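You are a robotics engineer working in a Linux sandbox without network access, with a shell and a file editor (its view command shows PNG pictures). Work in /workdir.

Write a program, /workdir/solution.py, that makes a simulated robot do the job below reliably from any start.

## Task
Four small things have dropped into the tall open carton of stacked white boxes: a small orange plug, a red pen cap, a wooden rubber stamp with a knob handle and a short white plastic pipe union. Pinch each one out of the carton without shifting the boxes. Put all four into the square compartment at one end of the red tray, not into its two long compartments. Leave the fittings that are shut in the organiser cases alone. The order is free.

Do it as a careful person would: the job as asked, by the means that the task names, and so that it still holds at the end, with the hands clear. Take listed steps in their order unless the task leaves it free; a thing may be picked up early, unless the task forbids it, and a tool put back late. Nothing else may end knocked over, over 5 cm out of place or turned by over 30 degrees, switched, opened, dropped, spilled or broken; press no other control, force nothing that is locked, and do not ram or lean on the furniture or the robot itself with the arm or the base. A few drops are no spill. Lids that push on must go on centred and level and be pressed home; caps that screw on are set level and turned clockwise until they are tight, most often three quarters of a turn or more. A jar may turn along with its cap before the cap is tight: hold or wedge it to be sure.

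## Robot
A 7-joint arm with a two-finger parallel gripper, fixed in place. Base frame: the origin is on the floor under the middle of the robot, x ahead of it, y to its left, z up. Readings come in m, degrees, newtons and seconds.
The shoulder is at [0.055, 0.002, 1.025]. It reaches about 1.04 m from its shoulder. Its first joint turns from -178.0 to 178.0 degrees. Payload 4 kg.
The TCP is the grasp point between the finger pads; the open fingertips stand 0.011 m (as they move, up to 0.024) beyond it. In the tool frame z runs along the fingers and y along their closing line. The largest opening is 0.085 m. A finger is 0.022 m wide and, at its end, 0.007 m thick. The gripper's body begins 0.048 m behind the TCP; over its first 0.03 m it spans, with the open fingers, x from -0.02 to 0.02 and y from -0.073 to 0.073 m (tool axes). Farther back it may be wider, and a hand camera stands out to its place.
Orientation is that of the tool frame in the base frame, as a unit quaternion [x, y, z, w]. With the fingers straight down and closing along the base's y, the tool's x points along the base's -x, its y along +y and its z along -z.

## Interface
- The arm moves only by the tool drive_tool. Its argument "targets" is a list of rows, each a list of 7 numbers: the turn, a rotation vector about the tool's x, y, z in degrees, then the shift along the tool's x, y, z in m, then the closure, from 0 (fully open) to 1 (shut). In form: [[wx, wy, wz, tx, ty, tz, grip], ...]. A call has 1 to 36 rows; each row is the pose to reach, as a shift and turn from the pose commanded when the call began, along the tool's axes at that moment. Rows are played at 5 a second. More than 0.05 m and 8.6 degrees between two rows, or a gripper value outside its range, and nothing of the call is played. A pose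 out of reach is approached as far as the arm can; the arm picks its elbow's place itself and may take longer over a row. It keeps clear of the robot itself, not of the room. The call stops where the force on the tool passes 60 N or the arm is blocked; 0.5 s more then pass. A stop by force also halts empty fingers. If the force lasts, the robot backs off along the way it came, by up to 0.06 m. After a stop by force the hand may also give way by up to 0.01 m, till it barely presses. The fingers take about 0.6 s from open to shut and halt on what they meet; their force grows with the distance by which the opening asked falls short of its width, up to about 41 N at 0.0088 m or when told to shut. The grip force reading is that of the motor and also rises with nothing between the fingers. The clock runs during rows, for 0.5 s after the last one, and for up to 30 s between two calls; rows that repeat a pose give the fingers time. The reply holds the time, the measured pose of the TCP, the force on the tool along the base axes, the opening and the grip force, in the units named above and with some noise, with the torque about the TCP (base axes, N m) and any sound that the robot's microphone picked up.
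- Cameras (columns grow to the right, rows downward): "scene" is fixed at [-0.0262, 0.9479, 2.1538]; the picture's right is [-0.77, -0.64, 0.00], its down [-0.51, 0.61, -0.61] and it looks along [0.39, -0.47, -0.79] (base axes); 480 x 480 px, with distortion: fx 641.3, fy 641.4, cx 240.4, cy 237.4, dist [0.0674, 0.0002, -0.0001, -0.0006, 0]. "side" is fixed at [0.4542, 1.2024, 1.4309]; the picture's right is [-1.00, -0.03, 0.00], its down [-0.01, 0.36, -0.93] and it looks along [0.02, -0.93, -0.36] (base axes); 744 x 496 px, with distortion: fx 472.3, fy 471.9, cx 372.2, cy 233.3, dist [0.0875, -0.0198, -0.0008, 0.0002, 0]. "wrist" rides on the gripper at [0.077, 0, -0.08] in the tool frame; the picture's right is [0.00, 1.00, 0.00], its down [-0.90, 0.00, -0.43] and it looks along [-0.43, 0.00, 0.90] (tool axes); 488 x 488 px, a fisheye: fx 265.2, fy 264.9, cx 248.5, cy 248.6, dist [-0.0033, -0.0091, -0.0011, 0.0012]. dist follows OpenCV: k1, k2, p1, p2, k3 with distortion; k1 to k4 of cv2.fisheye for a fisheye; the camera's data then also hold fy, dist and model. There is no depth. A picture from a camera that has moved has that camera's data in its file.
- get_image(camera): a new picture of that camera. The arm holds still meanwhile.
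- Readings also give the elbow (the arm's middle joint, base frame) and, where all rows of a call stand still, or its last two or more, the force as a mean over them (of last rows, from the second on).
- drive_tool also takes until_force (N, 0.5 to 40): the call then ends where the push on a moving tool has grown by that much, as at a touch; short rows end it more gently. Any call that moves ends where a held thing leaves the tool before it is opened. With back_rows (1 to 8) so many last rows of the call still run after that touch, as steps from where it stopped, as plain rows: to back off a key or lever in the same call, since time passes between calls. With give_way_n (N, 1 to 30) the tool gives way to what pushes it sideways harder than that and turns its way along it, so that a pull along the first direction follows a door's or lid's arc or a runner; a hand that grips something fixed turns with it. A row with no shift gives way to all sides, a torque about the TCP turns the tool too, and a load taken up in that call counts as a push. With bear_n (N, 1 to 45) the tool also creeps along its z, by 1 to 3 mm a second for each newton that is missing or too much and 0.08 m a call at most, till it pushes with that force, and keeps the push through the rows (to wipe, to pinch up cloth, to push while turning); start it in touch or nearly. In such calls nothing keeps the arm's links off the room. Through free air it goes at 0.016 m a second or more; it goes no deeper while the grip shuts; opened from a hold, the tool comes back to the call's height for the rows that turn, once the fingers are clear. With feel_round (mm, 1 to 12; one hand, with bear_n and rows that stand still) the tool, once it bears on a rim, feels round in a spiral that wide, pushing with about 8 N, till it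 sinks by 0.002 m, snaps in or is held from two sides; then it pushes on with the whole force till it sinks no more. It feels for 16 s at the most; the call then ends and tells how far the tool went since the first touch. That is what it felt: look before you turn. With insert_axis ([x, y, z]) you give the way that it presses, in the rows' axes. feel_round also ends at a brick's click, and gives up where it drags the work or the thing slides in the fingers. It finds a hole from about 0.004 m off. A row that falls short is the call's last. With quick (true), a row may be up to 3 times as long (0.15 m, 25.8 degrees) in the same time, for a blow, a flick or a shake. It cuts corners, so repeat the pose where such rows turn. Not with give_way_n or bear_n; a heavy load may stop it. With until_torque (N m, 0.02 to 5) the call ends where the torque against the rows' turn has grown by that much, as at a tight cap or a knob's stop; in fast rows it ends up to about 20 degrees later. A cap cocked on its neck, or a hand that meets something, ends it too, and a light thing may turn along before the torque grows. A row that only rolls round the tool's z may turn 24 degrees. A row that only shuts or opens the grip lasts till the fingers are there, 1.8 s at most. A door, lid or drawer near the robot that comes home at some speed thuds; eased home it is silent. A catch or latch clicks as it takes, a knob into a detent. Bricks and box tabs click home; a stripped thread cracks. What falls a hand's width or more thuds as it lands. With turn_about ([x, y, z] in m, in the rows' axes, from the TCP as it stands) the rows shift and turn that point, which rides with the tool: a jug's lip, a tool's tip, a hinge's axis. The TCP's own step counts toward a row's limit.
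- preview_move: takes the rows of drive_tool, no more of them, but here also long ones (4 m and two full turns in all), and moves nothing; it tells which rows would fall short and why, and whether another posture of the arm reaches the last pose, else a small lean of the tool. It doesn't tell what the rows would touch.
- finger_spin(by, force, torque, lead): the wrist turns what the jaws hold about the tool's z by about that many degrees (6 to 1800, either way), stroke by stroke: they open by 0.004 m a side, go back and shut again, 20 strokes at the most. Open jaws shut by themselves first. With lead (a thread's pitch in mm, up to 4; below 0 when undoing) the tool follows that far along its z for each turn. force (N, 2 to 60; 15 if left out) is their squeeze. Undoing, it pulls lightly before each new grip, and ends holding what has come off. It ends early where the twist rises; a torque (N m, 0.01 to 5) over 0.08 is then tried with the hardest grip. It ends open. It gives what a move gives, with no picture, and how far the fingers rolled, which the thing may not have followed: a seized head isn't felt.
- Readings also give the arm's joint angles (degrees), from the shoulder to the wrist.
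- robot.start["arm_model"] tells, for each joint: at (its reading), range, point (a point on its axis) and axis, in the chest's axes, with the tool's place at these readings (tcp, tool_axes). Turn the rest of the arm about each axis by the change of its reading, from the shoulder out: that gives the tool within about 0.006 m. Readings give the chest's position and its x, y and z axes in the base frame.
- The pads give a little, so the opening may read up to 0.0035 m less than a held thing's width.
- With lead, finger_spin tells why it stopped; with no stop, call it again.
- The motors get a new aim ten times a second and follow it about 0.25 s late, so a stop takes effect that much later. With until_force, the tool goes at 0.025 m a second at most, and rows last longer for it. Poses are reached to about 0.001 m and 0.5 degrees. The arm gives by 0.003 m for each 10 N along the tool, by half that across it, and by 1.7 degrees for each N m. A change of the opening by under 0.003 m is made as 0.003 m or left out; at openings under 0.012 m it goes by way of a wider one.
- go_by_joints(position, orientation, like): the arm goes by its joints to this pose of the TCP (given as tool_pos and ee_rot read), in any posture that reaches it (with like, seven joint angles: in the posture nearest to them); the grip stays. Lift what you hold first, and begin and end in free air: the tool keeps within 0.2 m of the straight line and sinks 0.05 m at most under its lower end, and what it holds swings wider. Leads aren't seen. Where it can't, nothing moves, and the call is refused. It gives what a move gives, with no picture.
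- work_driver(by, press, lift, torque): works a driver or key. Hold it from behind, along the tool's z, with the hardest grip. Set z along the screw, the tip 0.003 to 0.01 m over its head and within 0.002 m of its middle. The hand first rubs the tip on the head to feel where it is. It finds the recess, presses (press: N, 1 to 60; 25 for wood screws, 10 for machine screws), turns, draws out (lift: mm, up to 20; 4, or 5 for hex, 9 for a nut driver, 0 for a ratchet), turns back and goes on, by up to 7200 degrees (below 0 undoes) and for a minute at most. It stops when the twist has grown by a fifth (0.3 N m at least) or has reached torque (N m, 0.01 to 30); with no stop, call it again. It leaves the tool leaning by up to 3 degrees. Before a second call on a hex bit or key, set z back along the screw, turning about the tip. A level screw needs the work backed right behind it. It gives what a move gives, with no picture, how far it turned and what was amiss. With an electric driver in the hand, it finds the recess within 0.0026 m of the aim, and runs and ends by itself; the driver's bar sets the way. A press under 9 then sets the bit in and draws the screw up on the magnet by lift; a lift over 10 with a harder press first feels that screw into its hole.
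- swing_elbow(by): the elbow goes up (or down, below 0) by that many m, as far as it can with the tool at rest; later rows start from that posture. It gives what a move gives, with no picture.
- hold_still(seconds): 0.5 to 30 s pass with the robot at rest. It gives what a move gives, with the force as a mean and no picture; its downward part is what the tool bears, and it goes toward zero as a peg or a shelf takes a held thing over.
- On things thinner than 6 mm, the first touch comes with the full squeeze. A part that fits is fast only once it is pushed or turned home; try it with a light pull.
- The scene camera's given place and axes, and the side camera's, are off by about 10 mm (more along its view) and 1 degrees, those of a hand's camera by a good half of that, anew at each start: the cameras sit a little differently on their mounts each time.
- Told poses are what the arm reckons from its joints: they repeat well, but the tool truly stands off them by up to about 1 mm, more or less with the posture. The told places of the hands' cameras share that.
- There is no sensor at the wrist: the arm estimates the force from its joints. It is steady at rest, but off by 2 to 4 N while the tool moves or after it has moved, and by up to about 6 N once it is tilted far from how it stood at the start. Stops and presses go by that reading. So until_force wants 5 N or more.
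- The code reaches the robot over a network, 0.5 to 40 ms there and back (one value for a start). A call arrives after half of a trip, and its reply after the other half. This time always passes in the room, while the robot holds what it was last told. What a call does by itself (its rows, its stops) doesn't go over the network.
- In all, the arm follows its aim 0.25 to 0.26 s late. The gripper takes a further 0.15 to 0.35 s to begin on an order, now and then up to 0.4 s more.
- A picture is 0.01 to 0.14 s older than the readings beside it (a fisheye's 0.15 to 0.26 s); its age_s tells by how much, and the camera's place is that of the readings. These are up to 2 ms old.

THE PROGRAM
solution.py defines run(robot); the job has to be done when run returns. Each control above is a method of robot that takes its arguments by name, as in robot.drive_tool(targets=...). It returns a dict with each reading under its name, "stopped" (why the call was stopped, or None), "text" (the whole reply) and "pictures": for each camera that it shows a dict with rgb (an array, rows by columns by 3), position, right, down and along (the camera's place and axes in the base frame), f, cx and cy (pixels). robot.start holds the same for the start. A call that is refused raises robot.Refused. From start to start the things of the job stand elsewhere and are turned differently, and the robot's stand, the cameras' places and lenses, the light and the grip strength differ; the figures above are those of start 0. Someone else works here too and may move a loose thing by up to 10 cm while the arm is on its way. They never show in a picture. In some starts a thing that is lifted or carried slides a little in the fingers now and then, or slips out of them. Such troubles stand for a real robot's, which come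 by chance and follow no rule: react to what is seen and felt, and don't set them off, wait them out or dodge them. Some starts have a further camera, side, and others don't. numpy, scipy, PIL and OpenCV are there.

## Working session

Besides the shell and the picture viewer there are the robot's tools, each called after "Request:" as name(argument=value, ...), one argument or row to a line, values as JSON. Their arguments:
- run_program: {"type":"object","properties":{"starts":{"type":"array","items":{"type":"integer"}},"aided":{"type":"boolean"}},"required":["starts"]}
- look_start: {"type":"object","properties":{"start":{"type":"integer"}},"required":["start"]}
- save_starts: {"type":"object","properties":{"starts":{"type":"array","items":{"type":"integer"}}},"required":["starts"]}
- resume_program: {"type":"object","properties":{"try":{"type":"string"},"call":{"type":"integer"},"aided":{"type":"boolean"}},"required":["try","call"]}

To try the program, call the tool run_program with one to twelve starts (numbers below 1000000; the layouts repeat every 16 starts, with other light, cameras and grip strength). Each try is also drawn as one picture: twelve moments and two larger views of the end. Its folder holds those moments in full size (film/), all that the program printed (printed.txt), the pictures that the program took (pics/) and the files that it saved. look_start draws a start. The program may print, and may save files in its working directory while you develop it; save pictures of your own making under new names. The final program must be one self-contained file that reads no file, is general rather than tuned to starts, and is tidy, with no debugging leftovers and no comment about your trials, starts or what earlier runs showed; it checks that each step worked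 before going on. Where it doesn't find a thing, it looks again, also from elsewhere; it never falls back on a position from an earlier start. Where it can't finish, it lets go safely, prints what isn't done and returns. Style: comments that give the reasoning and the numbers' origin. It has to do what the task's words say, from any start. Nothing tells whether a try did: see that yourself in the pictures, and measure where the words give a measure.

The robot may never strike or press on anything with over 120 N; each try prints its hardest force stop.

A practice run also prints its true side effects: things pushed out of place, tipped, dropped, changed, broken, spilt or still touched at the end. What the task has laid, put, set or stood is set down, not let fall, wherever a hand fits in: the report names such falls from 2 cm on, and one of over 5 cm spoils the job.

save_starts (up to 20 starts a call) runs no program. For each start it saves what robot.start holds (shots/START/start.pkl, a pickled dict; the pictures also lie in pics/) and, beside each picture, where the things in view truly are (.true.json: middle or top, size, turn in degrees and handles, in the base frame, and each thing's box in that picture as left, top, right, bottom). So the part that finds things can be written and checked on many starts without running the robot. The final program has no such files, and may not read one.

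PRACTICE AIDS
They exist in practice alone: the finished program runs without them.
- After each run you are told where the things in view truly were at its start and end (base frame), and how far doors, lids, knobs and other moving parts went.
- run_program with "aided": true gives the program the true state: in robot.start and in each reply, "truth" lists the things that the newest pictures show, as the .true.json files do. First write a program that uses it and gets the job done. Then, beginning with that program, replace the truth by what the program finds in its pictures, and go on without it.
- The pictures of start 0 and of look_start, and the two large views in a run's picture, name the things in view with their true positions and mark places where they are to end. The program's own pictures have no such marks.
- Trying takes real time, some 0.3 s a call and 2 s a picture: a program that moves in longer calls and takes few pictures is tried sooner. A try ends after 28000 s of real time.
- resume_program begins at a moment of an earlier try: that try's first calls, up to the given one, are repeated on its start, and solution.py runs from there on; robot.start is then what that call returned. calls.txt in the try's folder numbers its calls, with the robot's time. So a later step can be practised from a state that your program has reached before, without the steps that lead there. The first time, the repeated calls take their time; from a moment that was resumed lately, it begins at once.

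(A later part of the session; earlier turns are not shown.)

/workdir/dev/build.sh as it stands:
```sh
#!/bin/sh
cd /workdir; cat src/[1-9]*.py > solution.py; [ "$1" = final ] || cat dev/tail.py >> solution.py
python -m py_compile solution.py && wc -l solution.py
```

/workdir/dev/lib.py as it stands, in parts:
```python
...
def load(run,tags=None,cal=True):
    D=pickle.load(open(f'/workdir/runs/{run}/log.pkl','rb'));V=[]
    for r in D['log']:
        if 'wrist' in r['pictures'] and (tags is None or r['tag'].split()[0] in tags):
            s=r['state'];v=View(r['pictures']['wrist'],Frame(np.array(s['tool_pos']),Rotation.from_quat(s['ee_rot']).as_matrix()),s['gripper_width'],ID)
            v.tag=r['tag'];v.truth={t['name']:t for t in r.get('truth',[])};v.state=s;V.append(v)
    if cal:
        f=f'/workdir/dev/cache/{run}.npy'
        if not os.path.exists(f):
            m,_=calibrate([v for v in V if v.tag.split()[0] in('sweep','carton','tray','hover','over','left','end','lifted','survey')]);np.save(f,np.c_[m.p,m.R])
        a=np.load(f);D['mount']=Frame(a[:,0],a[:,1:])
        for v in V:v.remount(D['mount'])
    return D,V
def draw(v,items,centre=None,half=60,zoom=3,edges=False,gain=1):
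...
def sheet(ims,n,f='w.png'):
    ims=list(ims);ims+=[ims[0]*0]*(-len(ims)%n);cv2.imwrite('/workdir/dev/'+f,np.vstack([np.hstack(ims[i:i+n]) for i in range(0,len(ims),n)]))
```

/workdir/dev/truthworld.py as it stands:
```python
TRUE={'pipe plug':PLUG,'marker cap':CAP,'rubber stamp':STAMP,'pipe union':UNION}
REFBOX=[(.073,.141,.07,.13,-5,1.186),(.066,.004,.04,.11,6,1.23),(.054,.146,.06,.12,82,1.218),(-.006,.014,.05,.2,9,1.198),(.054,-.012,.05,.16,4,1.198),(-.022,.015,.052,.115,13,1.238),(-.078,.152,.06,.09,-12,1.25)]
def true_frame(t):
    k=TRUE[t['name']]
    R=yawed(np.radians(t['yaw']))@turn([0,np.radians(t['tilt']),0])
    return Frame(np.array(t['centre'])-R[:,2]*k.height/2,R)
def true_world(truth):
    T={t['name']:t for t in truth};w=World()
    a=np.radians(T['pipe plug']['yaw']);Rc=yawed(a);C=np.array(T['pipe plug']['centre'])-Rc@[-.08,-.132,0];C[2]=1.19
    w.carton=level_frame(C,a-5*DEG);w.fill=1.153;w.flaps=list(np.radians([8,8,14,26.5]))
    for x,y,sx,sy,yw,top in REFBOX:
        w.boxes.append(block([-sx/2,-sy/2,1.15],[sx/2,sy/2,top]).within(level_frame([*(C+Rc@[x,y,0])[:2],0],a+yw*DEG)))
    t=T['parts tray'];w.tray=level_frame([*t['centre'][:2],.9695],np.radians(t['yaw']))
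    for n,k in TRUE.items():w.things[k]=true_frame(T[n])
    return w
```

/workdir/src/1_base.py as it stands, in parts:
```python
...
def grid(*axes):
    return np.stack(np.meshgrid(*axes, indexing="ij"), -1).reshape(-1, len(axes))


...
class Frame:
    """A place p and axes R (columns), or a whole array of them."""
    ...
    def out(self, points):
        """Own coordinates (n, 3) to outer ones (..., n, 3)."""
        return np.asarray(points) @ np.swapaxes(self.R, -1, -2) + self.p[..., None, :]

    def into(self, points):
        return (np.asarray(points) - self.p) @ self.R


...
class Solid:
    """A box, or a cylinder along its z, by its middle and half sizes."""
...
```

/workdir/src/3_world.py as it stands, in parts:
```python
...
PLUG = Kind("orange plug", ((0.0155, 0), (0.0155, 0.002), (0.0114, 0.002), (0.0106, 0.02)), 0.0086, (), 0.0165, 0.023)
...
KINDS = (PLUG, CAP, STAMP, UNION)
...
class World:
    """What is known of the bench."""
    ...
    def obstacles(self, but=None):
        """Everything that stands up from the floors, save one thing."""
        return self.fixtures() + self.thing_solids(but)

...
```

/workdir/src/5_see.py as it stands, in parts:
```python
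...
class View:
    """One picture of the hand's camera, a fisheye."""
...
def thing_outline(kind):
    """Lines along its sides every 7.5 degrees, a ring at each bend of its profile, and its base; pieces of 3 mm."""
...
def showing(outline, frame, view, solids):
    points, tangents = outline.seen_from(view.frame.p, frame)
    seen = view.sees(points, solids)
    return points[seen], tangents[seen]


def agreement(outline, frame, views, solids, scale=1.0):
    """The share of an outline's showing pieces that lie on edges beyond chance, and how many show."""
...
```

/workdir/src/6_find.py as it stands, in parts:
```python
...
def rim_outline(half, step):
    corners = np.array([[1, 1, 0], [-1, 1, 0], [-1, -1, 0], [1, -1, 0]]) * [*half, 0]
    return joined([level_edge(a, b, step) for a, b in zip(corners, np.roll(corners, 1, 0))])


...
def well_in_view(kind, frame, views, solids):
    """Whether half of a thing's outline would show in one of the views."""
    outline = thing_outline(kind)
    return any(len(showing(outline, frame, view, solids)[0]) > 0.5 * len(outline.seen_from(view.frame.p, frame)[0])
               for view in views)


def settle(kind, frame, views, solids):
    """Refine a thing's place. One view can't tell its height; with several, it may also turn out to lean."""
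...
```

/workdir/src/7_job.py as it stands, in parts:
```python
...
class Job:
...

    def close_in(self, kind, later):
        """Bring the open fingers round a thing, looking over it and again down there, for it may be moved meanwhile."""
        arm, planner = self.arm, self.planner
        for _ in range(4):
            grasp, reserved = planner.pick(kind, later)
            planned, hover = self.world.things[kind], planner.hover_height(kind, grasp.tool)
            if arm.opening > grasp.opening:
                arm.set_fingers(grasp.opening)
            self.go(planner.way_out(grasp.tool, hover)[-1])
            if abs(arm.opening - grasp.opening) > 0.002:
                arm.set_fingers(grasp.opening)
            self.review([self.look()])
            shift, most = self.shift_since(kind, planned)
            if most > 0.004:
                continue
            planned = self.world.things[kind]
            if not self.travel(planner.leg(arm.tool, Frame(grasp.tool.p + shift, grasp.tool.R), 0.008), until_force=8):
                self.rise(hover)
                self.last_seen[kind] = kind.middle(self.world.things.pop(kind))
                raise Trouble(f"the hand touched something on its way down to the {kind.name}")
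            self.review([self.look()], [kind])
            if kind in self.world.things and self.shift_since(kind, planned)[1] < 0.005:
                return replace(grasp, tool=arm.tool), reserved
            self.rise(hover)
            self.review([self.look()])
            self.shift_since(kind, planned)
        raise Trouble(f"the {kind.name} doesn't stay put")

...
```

Request:
run_program(
  starts=[0,5,10,11],
  aided=true,
)

```text
start 0: the program ran to its end; ended at 300 s after 146 calls; force stops 0; side effects: none; picture: runs/006_start0/film.png
truly, at the start (base frame, m): pipe plug middle [0.601, 0.389, 1.163], turned -135.0 degrees; parts tray middle [0.419, 0.523, 0.926], turned 55.0 degrees; rubber stamp middle [0.477, 0.279, 1.192], turned -45.0 degrees; marker cap middle [0.506, 0.342, 1.174], turned -135.0 degrees; pipe union middle [0.676, 0.355, 1.193], turned 95.0 degrees; right tall carton flap middle [0.526, 0.145, 1.117], turned to 262.0 degrees (shut 0.0, open 190.0); diode box middle [0.594, 0.189, 1.212], turned -129.0 degrees; relay box middle [0.591, 0.209, 1.176], turned -131.0 degrees; hose kit box middle [0.521, 0.278, 1.108], turned -140.0 degrees; hose kit box middle [0.655, 0.117, 1.11], turned -140.0 degrees; breaker box middle [0.686, 0.088, 1.171], turned -140.0 degrees; lamp box middle [0.703, 0.098, 1.202], turned -53.0 degrees; level sender box middle [0.652, 0.234, 1.177], turned -126.0 degrees; tall carton middle [0.638, 0.239, 1.035], turned -135.0 degrees; solenoid box middle [0.664, 0.244, 1.218], turned -122.0 degrees; front tall carton flap middle [0.475, 0.43, 1.117], turned to 243.5 degrees (shut 0.0, open 190.0)
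truly, at the end (base frame, m): pipe plug middle [0.514, 0.634, 0.896], turned -142.0 degrees; parts tray middle [0.419, 0.523, 0.926], turned 55.0 degrees; rubber stamp middle [0.47, 0.591, 0.925], turned -38.0 degrees; marker cap middle [0.428, 0.605, 0.907], turned -87.0 degrees; pipe union middle [0.478, 0.653, 0.926], turned 162.0 degrees; front tall carton flap middle [0.475, 0.43, 1.117], turned to 243.6 degrees (shut 0.0, open 190.0); right taped organiser latch middle [0.617, 0.784, 0.969], turned to -0.0 degrees (shut 0.0, open 75.0); right flat organiser latch middle [0.587, 0.784, 0.892], turned to -0.0 degrees (shut 0.0, open 75.0); hose kit box middle [0.62, 0.361, 1.108], turned -140.0 degrees; hose kit box middle [0.521, 0.278, 1.108], turned -140.0 degrees; hose barb middle [0.708, 0.697, 0.926], turned -116.0 degrees; drain plug middle [0.738, 0.654, 0.926], turned -118.0 degrees; hex nut middle [0.716, 0.636, 0.87], turned -133.0 degrees; hose barb middle [0.755, 0.573, 0.874], turned -125.0 degrees
truly, parts that move: right tall carton flap turns from 0 (shut) to 190 (open) degrees: 262 at the start, 262 to 262 on the way, 262 at the end; front tall carton flap turns from 0 (shut) to 190 (open) degrees: 243.5 at the start, 243.5 to 243.6 on the way, 243.6 at the end; left tall carton flap turns from 0 (shut) to 190 (open) degrees: 256 at the start, 256 to 256 on the way, 256 at the end; back tall carton flap turns from 0 (shut) to 190 (open) degrees: 262 at the start, 262 to 262 on the way, 262 at the end; right taped organiser latch turns from 0 (shut) to 75 (open) degrees: -0 at the start, -0 to -0 on the way, -0 at the end; right grey organiser latch turns from 0 (shut) to 75 (open) degrees: -0 at the start, -0 to -0 on the way, -0 at the end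; right flat organiser latch turns from 0 (shut) to 75 (open) degrees: -0 at the start, -0 to -0 on the way, -0 at the end; right scuffed organiser latch turns from 0 (shut) to 75 (open) degrees: -0 at the start, -0 to -0 on the way, -0 at the end
the orange plug slipped; looking again
All four things are in the square compartment.

start 5: the program ran to its end; ended at 318 s after 148 calls; force stops 0; side effects: none; picture: runs/006_start5/film.png
truly, at the start (base frame, m): pipe plug middle [0.566, 0.283, 1.163], turned -45.0 degrees; parts tray middle [0.332, 0.064, 0.926], turned -45.0 degrees; rubber stamp middle [0.675, 0.159, 1.192], turned 45.0 degrees; marker cap middle [0.613, 0.188, 1.174], turned -45.0 degrees; pipe union middle [0.627, 0.389, 1.193], turned 70.0 degrees; front tall carton flap middle [0.525, 0.156, 1.117], turned to 243.5 degrees (shut 0.0, open 190.0); hose kit box middle [0.677, 0.202, 1.108], turned -50.0 degrees; hose kit box middle [0.593, 0.302, 1.108], turned -50.0 degrees; right tall carton flap middle [0.809, 0.207, 1.117], turned to 262.0 degrees (shut 0.0, open 190.0); relay box middle [0.745, 0.273, 1.176], turned -41.0 degrees
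truly, at the end (base frame, m): pipe plug middle [0.397, 0.0, 0.896], turned 61.0 degrees; parts tray middle [0.332, 0.064, 0.926], turned -45.0 degrees; rubber stamp middle [0.412, -0.056, 0.925], turned -86.0 degrees; marker cap middle [0.447, -0.041, 0.907], turned -103.0 degrees; pipe union middle [0.446, -0.004, 0.926], turned 61.0 degrees; front tall carton flap middle [0.525, 0.157, 1.117], turned to 243.6 degrees (shut 0.0, open 190.0); hose kit box middle [0.678, 0.202, 1.108], turned -50.0 degrees; hose kit box middle [0.593, 0.302, 1.108], turned -50.0 degrees; relay box middle [0.745, 0.273, 1.176], turned -41.0 degrees; right tall carton flap middle [0.809, 0.207, 1.117], turned to 262.0 degrees (shut 0.0, open 190.0); diode box middle [0.765, 0.275, 1.212], turned -39.0 degrees; level sender box middle [0.72, 0.334, 1.177], turned -36.0 degrees; tall carton middle [0.716, 0.32, 1.035], turned -45.0 degrees; solenoid box middle [0.71, 0.346, 1.218], turned -32.0 degrees; left tall carton flap middle [0.616, 0.438, 1.114], turned to 256.0 degrees (shut 0.0, open 190.0); right taped organiser latch middle [0.17, 0.299, 0.969], turned to -0.0 degrees (shut 0.0, open 75.0)
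truly, parts that move: front tall carton flap turns from 0 (shut) to 190 (open) degrees: 243.5 at the start, 243.5 to 243.6 on the way, 243.6 at the end; right tall carton flap turns from 0 (shut) to 190 (open) degrees: 262 at the start, 262 to 262 on the way, 262 at the end; right grey organiser latch turns from 0 (shut) to 75 (open) degrees: -0 at the start, -0 to -0 on the way, -0 at the end; right taped organiser latch turns from 0 (shut) to 75 (open) degrees: -0 at the start, -0 to -0 on the way, -0 at the end; right scuffed organiser latch turns from 0 (shut) to 75 (open) degrees: -0 at the start, -0 to -0 on the way, -0 at the end; left tall carton flap turns from 0 (shut) to 190 (open) degrees: 256 at the start, 256 to 256 on the way, 256 at the end; right flat organiser latch turns from 0 (shut) to 75 (open) degrees: -0 at the start, -0 to -0 on the way, -0 at the end
All four things are in the square compartment.

start 10: the program ran to its end; ended at 320 s after 156 calls; force stops 0; side effects: none; picture: runs/006_start10/film.png
truly, at the start (base frame, m): pipe plug middle [0.636, 0.354, 1.163], turned -135.0 degrees; parts tray middle [0.436, 0.529, 0.926], turned -145.0 degrees; rubber stamp middle [0.513, 0.244, 1.192], turned -45.0 degrees; marker cap middle [0.542, 0.307, 1.174], turned -135.0 degrees; pipe union middle [0.729, 0.293, 1.193], turned -63.0 degrees; right tall carton flap middle [0.561, 0.11, 1.117], turned to 262.0 degrees (shut 0.0, open 190.0); hose kit box middle [0.556, 0.242, 1.108], turned -140.0 degrees; diode box middle [0.629, 0.154, 1.212], turned -129.0 degrees; relay box middle [0.626, 0.174, 1.176], turned -131.0 degrees; hose kit box middle [0.691, 0.081, 1.11], turned -140.0 degrees; breaker box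 middle [0.721, 0.052, 1.171], turned -140.0 degrees; level sender box middle [0.688, 0.199, 1.177], turned -126.0 degrees; lamp box middle [0.739, 0.063, 1.202], turned -53.0 degrees; tall carton middle [0.673, 0.204, 1.035], turned -135.0 degrees; solenoid box middle [0.699, 0.209, 1.218], turned -122.0 degrees; front tall carton flap middle [0.51, 0.394, 1.117], turned to 243.5 degrees (shut 0.0, open 190.0)
truly, at the end (base frame, m): pipe plug middle [0.364, 0.478, 0.896], turned -138.0 degrees; parts tray middle [0.436, 0.529, 0.926], turned -145.0 degrees; rubber stamp middle [0.303, 0.484, 0.925], turned 43.0 degrees; marker cap middle [0.325, 0.458, 0.907], turned -121.0 degrees; pipe union middle [0.362, 0.44, 0.926], turned 174.0 degrees; front tall carton flap middle [0.51, 0.394, 1.117], turned to 243.6 degrees (shut 0.0, open 190.0); hose kit box middle [0.556, 0.243, 1.108], turned -140.0 degrees; hose kit box middle [0.656, 0.326, 1.108], turned -140.0 degrees; right taped organiser latch middle [0.653, 0.749, 0.969], turned to -0.0 degrees (shut 0.0, open 75.0); right flat organiser latch middle [0.623, 0.749, 0.892], turned to -0.0 degrees (shut 0.0, open 75.0)
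truly, parts that move: right tall carton flap turns from 0 (shut) to 190 (open) degrees: 262 at the start, 262 to 262 on the way, 262 at the end; front tall carton flap turns from 0 (shut) to 190 (open) degrees: 243.5 at the start, 243.5 to 243.6 on the way, 243.6 at the end; back tall carton flap turns from 0 (shut) to 190 (open) degrees: 262 at the start, 262 to 262 on the way, 262 at the end; left tall carton flap turns from 0 (shut) to 190 (open) degrees: 256 at the start, 256 to 256.1 on the way, 256.1 at the end; right taped organiser latch turns from 0 (shut) to 75 (open) degrees: -0 at the start, -0 to -0 on the way, -0 at the end; right flat organiser latch turns from 0 (shut) to 75 (open) degrees: -0 at the start, -0 to -0 on the way, -0 at the end
the pipe union slipped; looking again
All four things are in the square compartment.

start 11: the program ran to its end; ended at 284 s after 138 calls; force stops 0; side effects: none; picture: runs/006_start11/film.png
truly, at the start (base frame, m): pipe plug middle [0.672, 0.318, 1.163], turned -135.0 degrees; parts tray middle [0.455, 0.528, 0.926], turned -1.0 degrees; rubber stamp middle [0.549, 0.223, 1.192], turned -37.0 degrees; marker cap middle [0.577, 0.271, 1.174], turned -135.0 degrees; pipe union middle [0.75, 0.277, 1.193], turned -99.0 degrees; right tall carton flap middle [0.596, 0.075, 1.117], turned to 262.0 degrees (shut 0.0, open 190.0); hose kit box middle [0.591, 0.207, 1.108], turned -140.0 degrees; relay box middle [0.662, 0.138, 1.176], turned -131.0 degrees; diode box middle [0.664, 0.118, 1.212], turned -129.0 degrees; hose kit box middle [0.726, 0.046, 1.11], turned -140.0 degrees; breaker box middle [0.757, 0.017, 1.171], turned -140.0 degrees; level sender box middle [0.723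, 0.164, 1.177], turned -126.0 degrees; tall carton middle [0.709, 0.168, 1.035], turned -135.0 degrees; lamp box middle [0.774, 0.028, 1.202], turned -53.0 degrees; front tall carton flap middle [0.545, 0.359, 1.117], turned to 243.5 degrees (shut 0.0, open 190.0); solenoid box middle [0.735, 0.173, 1.218], turned -122.0 degrees
truly, at the end (base frame, m): pipe plug middle [0.603, 0.548, 0.896], turned -143.0 degrees; parts tray middle [0.455, 0.528, 0.926], turned -1.0 degrees; rubber stamp middle [0.559, 0.501, 0.925], turned -62.0 degrees; marker cap middle [0.579, 0.528, 0.907], turned -132.0 degrees; pipe union middle [0.56, 0.563, 0.926], turned -59.0 degrees; front tall carton flap middle [0.545, 0.359, 1.117], turned to 243.6 degrees (shut 0.0, open 190.0); hose kit box middle [0.691, 0.291, 1.108], turned -140.0 degrees; hose kit box middle [0.591, 0.207, 1.108], turned -140.0 degrees; right taped organiser latch middle [0.688, 0.714, 0.969], turned to -0.0 degrees (shut 0.0, open 75.0); relay box middle [0.662, 0.138, 1.176], turned -131.0 degrees; right flat organiser latch middle [0.658, 0.713, 0.892], turned to -0.0 degrees (shut 0.0, open 75.0); level sender box middle [0.723, 0.164, 1.177], turned -126.0 degrees; left tall carton flap middle [0.827, 0.268, 1.114], turned to 256.0 degrees (shut 0.0, open 190.0); hose barb middle [0.779, 0.626, 0.926], turned -116.0 degrees; tall carton middle [0.709, 0.168, 1.035], turned -135.0 degrees; solenoid box middle [0.735, 0.173, 1.218], turned -122.0 degrees
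truly, parts that move: right tall carton flap turns from 0 (shut) to 190 (open) degrees: 262 at the start, 262 to 262 on the way, 262 at the end; front tall carton flap turns from 0 (shut) to 190 (open) degrees: 243.5 at the start, 243.5 to 243.6 on the way, 243.6 at the end; back tall carton flap turns from 0 (shut) to 190 (open) degrees: 262 at the start, 262 to 262 on the way, 262 at the end; left tall carton flap turns from 0 (shut) to 190 (open) degrees: 256 at the start, 256 to 256 on the way, 256 at the end; right taped organiser latch turns from 0 (shut) to 75 (open) degrees: -0 at the start, -0 to -0 on the way, -0 at the end; right grey organiser latch turns from 0 (shut) to 75 (open) degrees: -0 at the start, -0 to -0 on the way, -0 at the end; right scuffed organiser latch turns from 0 (shut) to 75 (open) degrees: -0 at the start, -0 to -0 on the way, -0 at the end; right flat organiser latch turns from 0 (shut) to 75 (open) degrees: -0 at the start, -0 to -0 on the way, -0 at the end
All four things are in the square compartment.
```

```bash
cd /workdir
grep -v "drive_tool\|picture" runs/006_start10/log.txt | awk '/find_thing/{print; next} /settle/{if($NF!="" && $(NF-1)>0.25)print; next} {print}' | cut -c1-150 | head -70; tail -1 runs/006_start*/log.txt
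```

```text
4 survey find_bench go_by_joints 0  t 13.2 [0.2697, 0.2931, 1.3795] F [1.6, -3.7, 0.6] w 0.0851 0.0 q [54, -15, 0, 70, -1, 82, 1] 
      calibrate [ 0.007   0.0079 -0.0046] 34 0.6s
      best_fit [0.4352 0.5286 0.9712] 0.63 1.9s
      best_fit [0.6742 0.2036 1.1917] 0.46 0.0s
32 survey tour go swing_elbow 0  t 55.1 [0.618, 0.2042, 1.3519] F [0.0, -0.6, -0.2] w 0.0851 0.0 q [36, 31, 66, 19, -48, 105, 9] 
35 survey tour go swing_elbow 0  t 59.4 [0.5065, 0.2585, 1.3525] F [0.7, -2.3, -0.1] w 0.0851 0.1 q [76, 14, 50, 49, 6, 88, 2] 
      calibrate [ 0.0064  0.0064 -0.0039] 637 2.8s
      best_fit [0.4357 0.5298 0.97  ] 0.63 1.4s
      best_fit [0.6754 0.205  1.1905] 0.35 2.3s
      find_flaps [20. 30. 12. 14.] 0.0s
      find_fill -0.03620549910340699 0.0s
      settle orange plug 12v [0.636  0.3543 1.1625] up 1.00 moved 1.9 fit 0.61 0.2s
      find_thing orange plug True 1.8s
      settle red pen cap 12v [0.5404 0.3086 1.1745] up 1.00 moved 0.6 fit 0.67 0.3s
      settle red pen cap 12v [0.5404 0.3086 1.1745] up 1.00 moved 11.5 fit 0.67 0.3s
      settle red pen cap 12v [0.5397 0.3103 1.1732] up 0.99 moved 11.3 fit 0.46 0.5s
      find_thing red pen cap True 2.0s
      settle rubber stamp 12v [0.5119 0.2452 1.1934] up 1.00 moved 0.9 fit 0.52 0.3s
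      find_thing rubber stamp True 10.1s
      settle pipe union 12v [0.7286 0.2944 1.1937] up 1.00 moved 1.3 fit 0.48 0.3s
      find_thing pipe union True 3.9s
      find_boxes 29 0.7s
      find_clutter 21 9.2s
      pick orange plug lean 25 twist 0 room 9.0 12.5s
      settle orange plug 1v [0.6359 0.3543 1.1625] up 1.00 moved 0.1 fit 0.48 0.1s
      settle pipe union 1v [0.7286 0.294  1.1937] up 1.00 moved 0.4 fit 0.55 0.0s
      settle orange plug 1v [0.6358 0.3544 1.1625] up 1.00 moved 0.1 fit 0.37 0.2s
      set_down lean 10 twist -30 room 7.2 [0.361  0.476  0.9231]
65 deliver go swing_elbow 0  t 140.0 [0.3609, 0.4756, 1.0605] F [-1.4, -1.2, -0.2] w 0.0227 32.9 q [88, 34, 52, 68, -24, 79, -14] 
      best_fit [0.4368 0.5309 0.97  ] 0.45 0.2s
      set_down lean 10 twist -30 room 7.2 [0.3622 0.477  0.9231]
68 deliver go swing_elbow 0  t 143.8 [0.3628, 0.4769, 1.0307] F [-0.9, -0.5, -0.9] w 0.0227 32.9 q [75, 31, 25, 71, -9, 72, -24] 
71 deliver lower arrived hold_still 0  t 153.5 [0.3626, 0.4776, 0.922] F [-1.5, -2.2, 0.9] w 0.0227 33.0 q [75, 35, 23, 84, -10, 54, -24] 
      settle orange plug 1v [0.362  0.4803 0.8954] up 1.00 moved 2.9 fit 0.33 0.2s
      pick red pen cap lean 13 twist 0 room 9.0 1.6s
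      settle orange plug 1v [0.3662 0.4819 0.8954] up 1.00 moved 4.5 fit 0.33 0.1s
      settle red pen cap 1v [0.5404 0.3085 1.1745] up 1.00 moved 0.2 fit 0.48 0.0s
      settle red pen cap 1v [0.5406 0.3086 1.1745] up 1.00 moved 0.2 fit 0.52 0.2s
      set_down lean 13 twist -13 room 9.0 [0.3237 0.4561 0.9309]
      best_fit [0.437  0.5305 0.97  ] 0.49 0.2s
      settle orange plug 1v [0.3639 0.4819 0.8954] up 1.00 moved 2.3 fit 0.34 0.0s
      set_down lean 13 twist -13 room 9.0 [0.3237 0.456  0.9309]
89 deliver lower arrived hold_still 0  t 189.5 [0.3238, 0.4562, 0.9311] F [-0.9, -1.5, -0.4] w 0.0204 41.8 q [75, 28, 19, 95, -8, 46, -8] 
      settle orange plug 1v [0.3641 0.4813 0.8954] up 1.00 moved 0.6 fit 0.36 0.2s
      settle red pen cap 1v [0.3236 0.4607 0.9076] up 1.00 moved 3.5 fit 0.51 0.0s
      pick rubber stamp lean 13 twist 0 room 9.0 0.7s
      settle orange plug 1v [0.3656 0.4825 0.8954] up 1.00 moved 1.8 fit 0.26 0.2s
      settle orange plug 1v [0.3641 0.4842 0.8925] up 1.00 moved 1.1 fit 0.31 0.0s
      settle orange plug 1v [0.366  0.4822 0.8965] up 1.00 moved 11.0 fit 0.30 0.0s
      settle orange plug 1v [0.3635 0.4825 0.8993] up -0.26 moved 1.4 fit 0.45 0.0s
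      settle orange plug 1v [0.358  0.478  0.8993] up -0.26 moved 5.0 fit 0.41 0.0s
      find_thing orange plug True 0.3s
      settle red pen cap 1v [0.3244 0.4606 0.9076] up 1.00 moved 0.8 fit 0.65 0.0s
      settle rubber stamp 1v [0.5119 0.2449 1.1934] up 1.00 moved 0.3 fit 0.38 0.0s
      settle rubber stamp 1v [0.5119 0.2448 1.1934] up 1.00 moved 0.1 fit 0.37 0.2s
      set_down lean 13 twist 54 room 7.9 [0.3067 0.4838 0.9627]
      best_fit [0.4345 0.5281 0.97  ] 0.53 0.2s
      set_down lean 13 twist 54 room 7.9 [0.3044 0.4812 0.9627]
108 deliver lower arrived hold_still 0  t 227.2 [0.3045, 0.4812, 0.9639] F [0.2, -0.7, 1.1] w 0.0277 32.9 q [60, 30, 6, 83, -16, 61, 69] 
      settle orange plug 1v [0.3604 0.4786 0.8965] up 1.00 moved 0.9 fit 0.34 0.0s
      settle orange plug 1v [0.2758 0.4614 0.8953] up -0.26 moved 1.2 fit 0.26 0.0s
      settle orange plug 1v [0.3628 0.4742 0.8925] up -1.00 moved 0.8 fit 0.38 0.0s
      find_thing orange plug True 0.7s
      settle red pen cap 1v [0.323  0.4607 0.9076] up 1.00 moved 1.4 fit 0.45 0.0s
      settle rubber stamp 1v [0.3022 0.4846 0.9266] up 1.00 moved 1.4 fit 0.45 0.0s
      pick pipe union lean 34 twist 10 room 9.0 0.8s
      settle pipe union 1v [0.7284 0.2944 1.1937] up 1.00 moved 0.5 fit 0.55 0.2s
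      settle pipe union 1v [0.7282 0.2941 1.1937] up 1.00 moved 0.3 fit 0.50 0.2s
120 pinch arrived hold_still 0  t 250.2 [0.7225, 0.2912, 1.2791] F [0.8, -2.2, -2.4] w 0.0283 0.1 q [24, 39, 20, 18, -24, 85, 14] 
## the pipe union slipped; looking againtail: option used in invalid context -- 1
```

```bash
cd /workdir/dev && cat >> lib.py <<'EOF'
def world_of(S):
    w=World();F=lambda f:None if f is None else Frame(*f);w.tray,w.carton,w.flaps,w.fill=F(S['tray']),F(S['carton']),S['flaps'],S['fill']
    w.boxes,w.clutter=[[Solid(F(f),h,r) for f,h,r in S[k]] for k in('boxes','clutter')];w.things={k:F(S['things'][k.name]) for k in KINDS if k.name in S['things']};return w
def load2(run):
    D=pickle.load(open(f'/workdir/runs/{run}/log.pkl','rb'));V={};m=Frame(*D['world']['mount'])
    for i,r in enumerate(D['log']):
        if 'wrist' in r['pictures']:
            s=r['state'];v=View(r['pictures']['wrist'],Frame(np.array(s['tool_pos']),Rotation.from_quat(s['ee_rot']).as_matrix()),s['gripper_width'],m)
            v.tag=r['tag'];v.truth={t['name']:t for t in r.get('truth',[])};v.state=s;v.world=r['world'];v.call=r['call'];V[i]=v
    return D,V
def layout(run):
    s=int(run.split('start')[1].split('_')[0])%16
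    return true_world(json.load(open(f'/workdir/shots/{s}/pics/000_scene.true.json'))['things'])
def plan_map(w,tw,scale=700):
    im=np.zeros((int(.95*scale),int(.65*scale),3),np.uint8);c=tw.carton;P=lambda q:np.c_[(.4+q[:,0])*scale,(.3-q[:,1])*scale].astype(np.int32)
    for b in tw.boxes:
        for p in P(c.into(b.frame.out(rim_outline(b.half[:2],.005).points))):im[p[1],p[0]]=255
    for b in sorted(w.obstacles(),key=lambda b:b.frame.p[2]+b.half[2]):
        q=c.into(b.frame.out(grid([-1,1],[-1,1],[-1,1])*b.half));cv2.polylines(im,[cv2.convexHull(P(q))],True,[int(x) for x in cv2.applyColorMap(np.uint8([[np.clip((q[:,2].max()+.27)/.36*255,0,255)]]),cv2.COLORMAP_TURBO)[0,0]],1)
    return im
EOF
cat > maps.py <<'EOF'
from lib import *
ims=[]
for run in sys.argv[1:]:
    D=pickle.load(open(f'/workdir/runs/{run}/log.pkl','rb'));S=[r['world'] for r in D['log'] if 'close_in' in r['tag']];im=plan_map(world_of(S[0] if S else D['world']),layout(run));cv2.putText(im,run,(3,15),0,.5,(0,255,0));ims.append(im)
sheet(ims,4)
EOF
python maps.py 006_start{0,5,10,11}
```

```text
(no output)
```

View /workdir/dev/w.png

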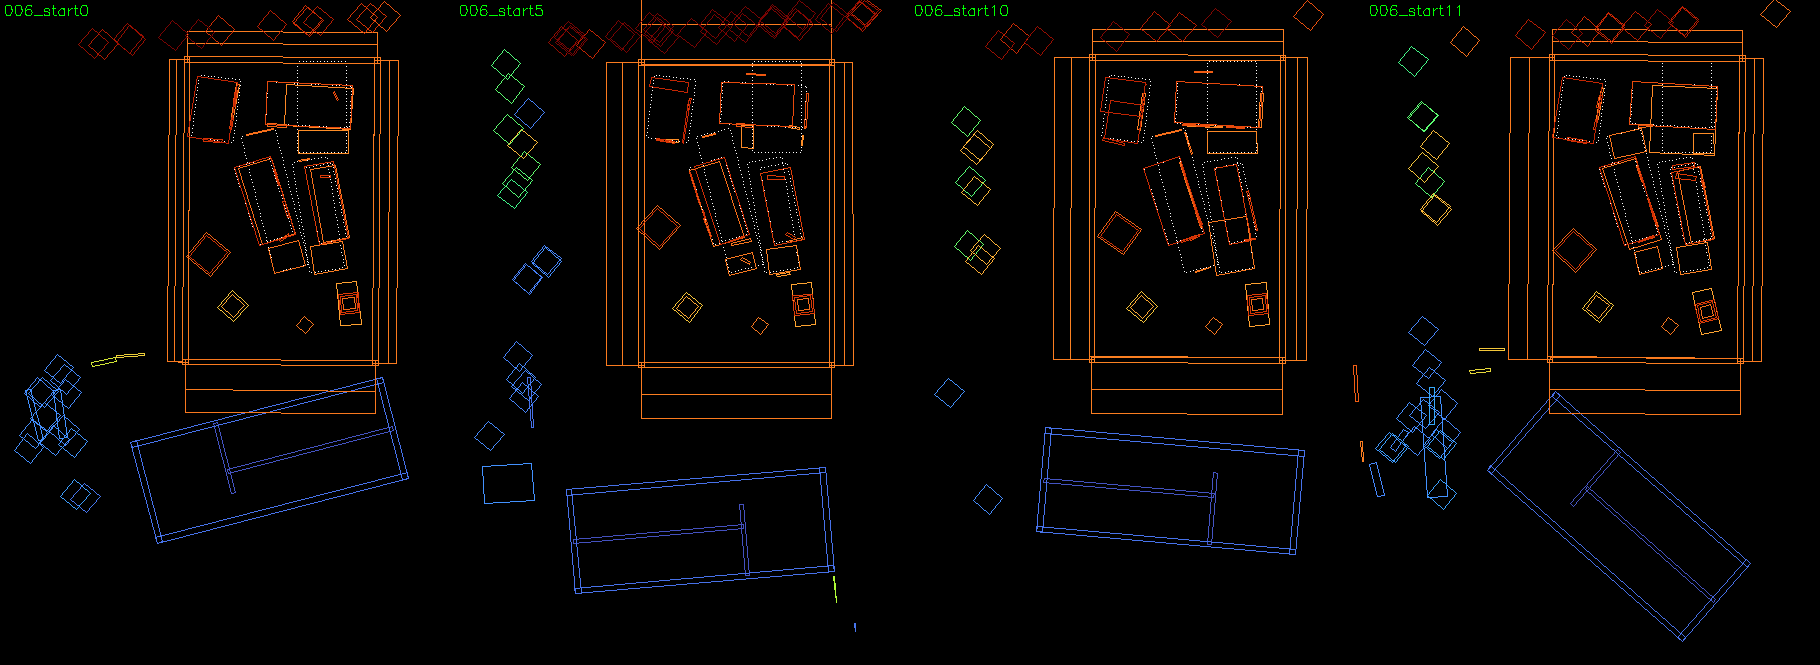

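```bash
cd /workdir/dev && cat > t1.py <<'EOF'
from lib import *
ims=[]
for run in ('006_start10','006_start5'):
    D,V=load2(run);n=0
    for i,v in V.items():
        t=v.truth.get('pipe plug')
        if t and t['centre'][2]<.92 and 'survey' not in v.tag:
            w=world_of(v.world);f=true_frame(t);S=w.obstacles(but=PLUG)
            if well_in_view(PLUG,f,[v],S) and n<6:
                g,a=settle(PLUG,f,[v],S);n+=1;print(run,i,v.tag,(g.p-f.p)*1000,round(a,2),round(agreement(thing_outline(PLUG),g,[v],S)[0],2))
                ims.append(draw(v,[(showing(thing_outline(PLUG),g,v,S)[0],(0,255,0))],centre=f.p,half=28,zoom=5,edges=True,gain=1.5))
sheet(ims,6)
EOF
python t1.py; for f in ../runs/006*/log.txt; do tail -n 1 $f; done
```

```text
006_start10 28 deliver [-0.746   1.4342  0.    ] 0.35 0.35
006_start10 29 close_in [2.6976 3.52   0.    ] 0.33 0.33
006_start10 30 close_in [1.078  4.1421 0.    ] 0.41 0.51
006_start10 31 deliver [-0.7889  1.3862  0.    ] 0.4 0.4
006_start10 32 deliver [0.1338 0.0323 0.    ] 0.34 0.34
006_start10 33 close_in [1.5467 4.5983 0.    ] 0.34 0.34
006_start5 28 deliver [0.1129 0.8957 0.    ] 0.35 0.35
006_start5 31 deliver [ 1.4497 -5.6828  0.    ] 0.02 0.2
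006_start5 32 deliver [ 1.1157 -1.9221  0.    ] 0.39 0.39
006_start5 36 deliver [ 1.6724 -1.5053  0.    ] 0.36 0.36
006_start5 37 hunt tour [1.3204 1.8142 0.    ] 0.51 0.51
006_start5 38 hunt tour [-1.8891  2.2352  0.    ] 0.33 0.33
real 491.88838362693787 cpu 58.060366318
real 536.2027859687805 cpu 64.634461465
real 485.43313431739807 cpu 60.090045585
real 529.7144682407379 cpu 60.553345461
```

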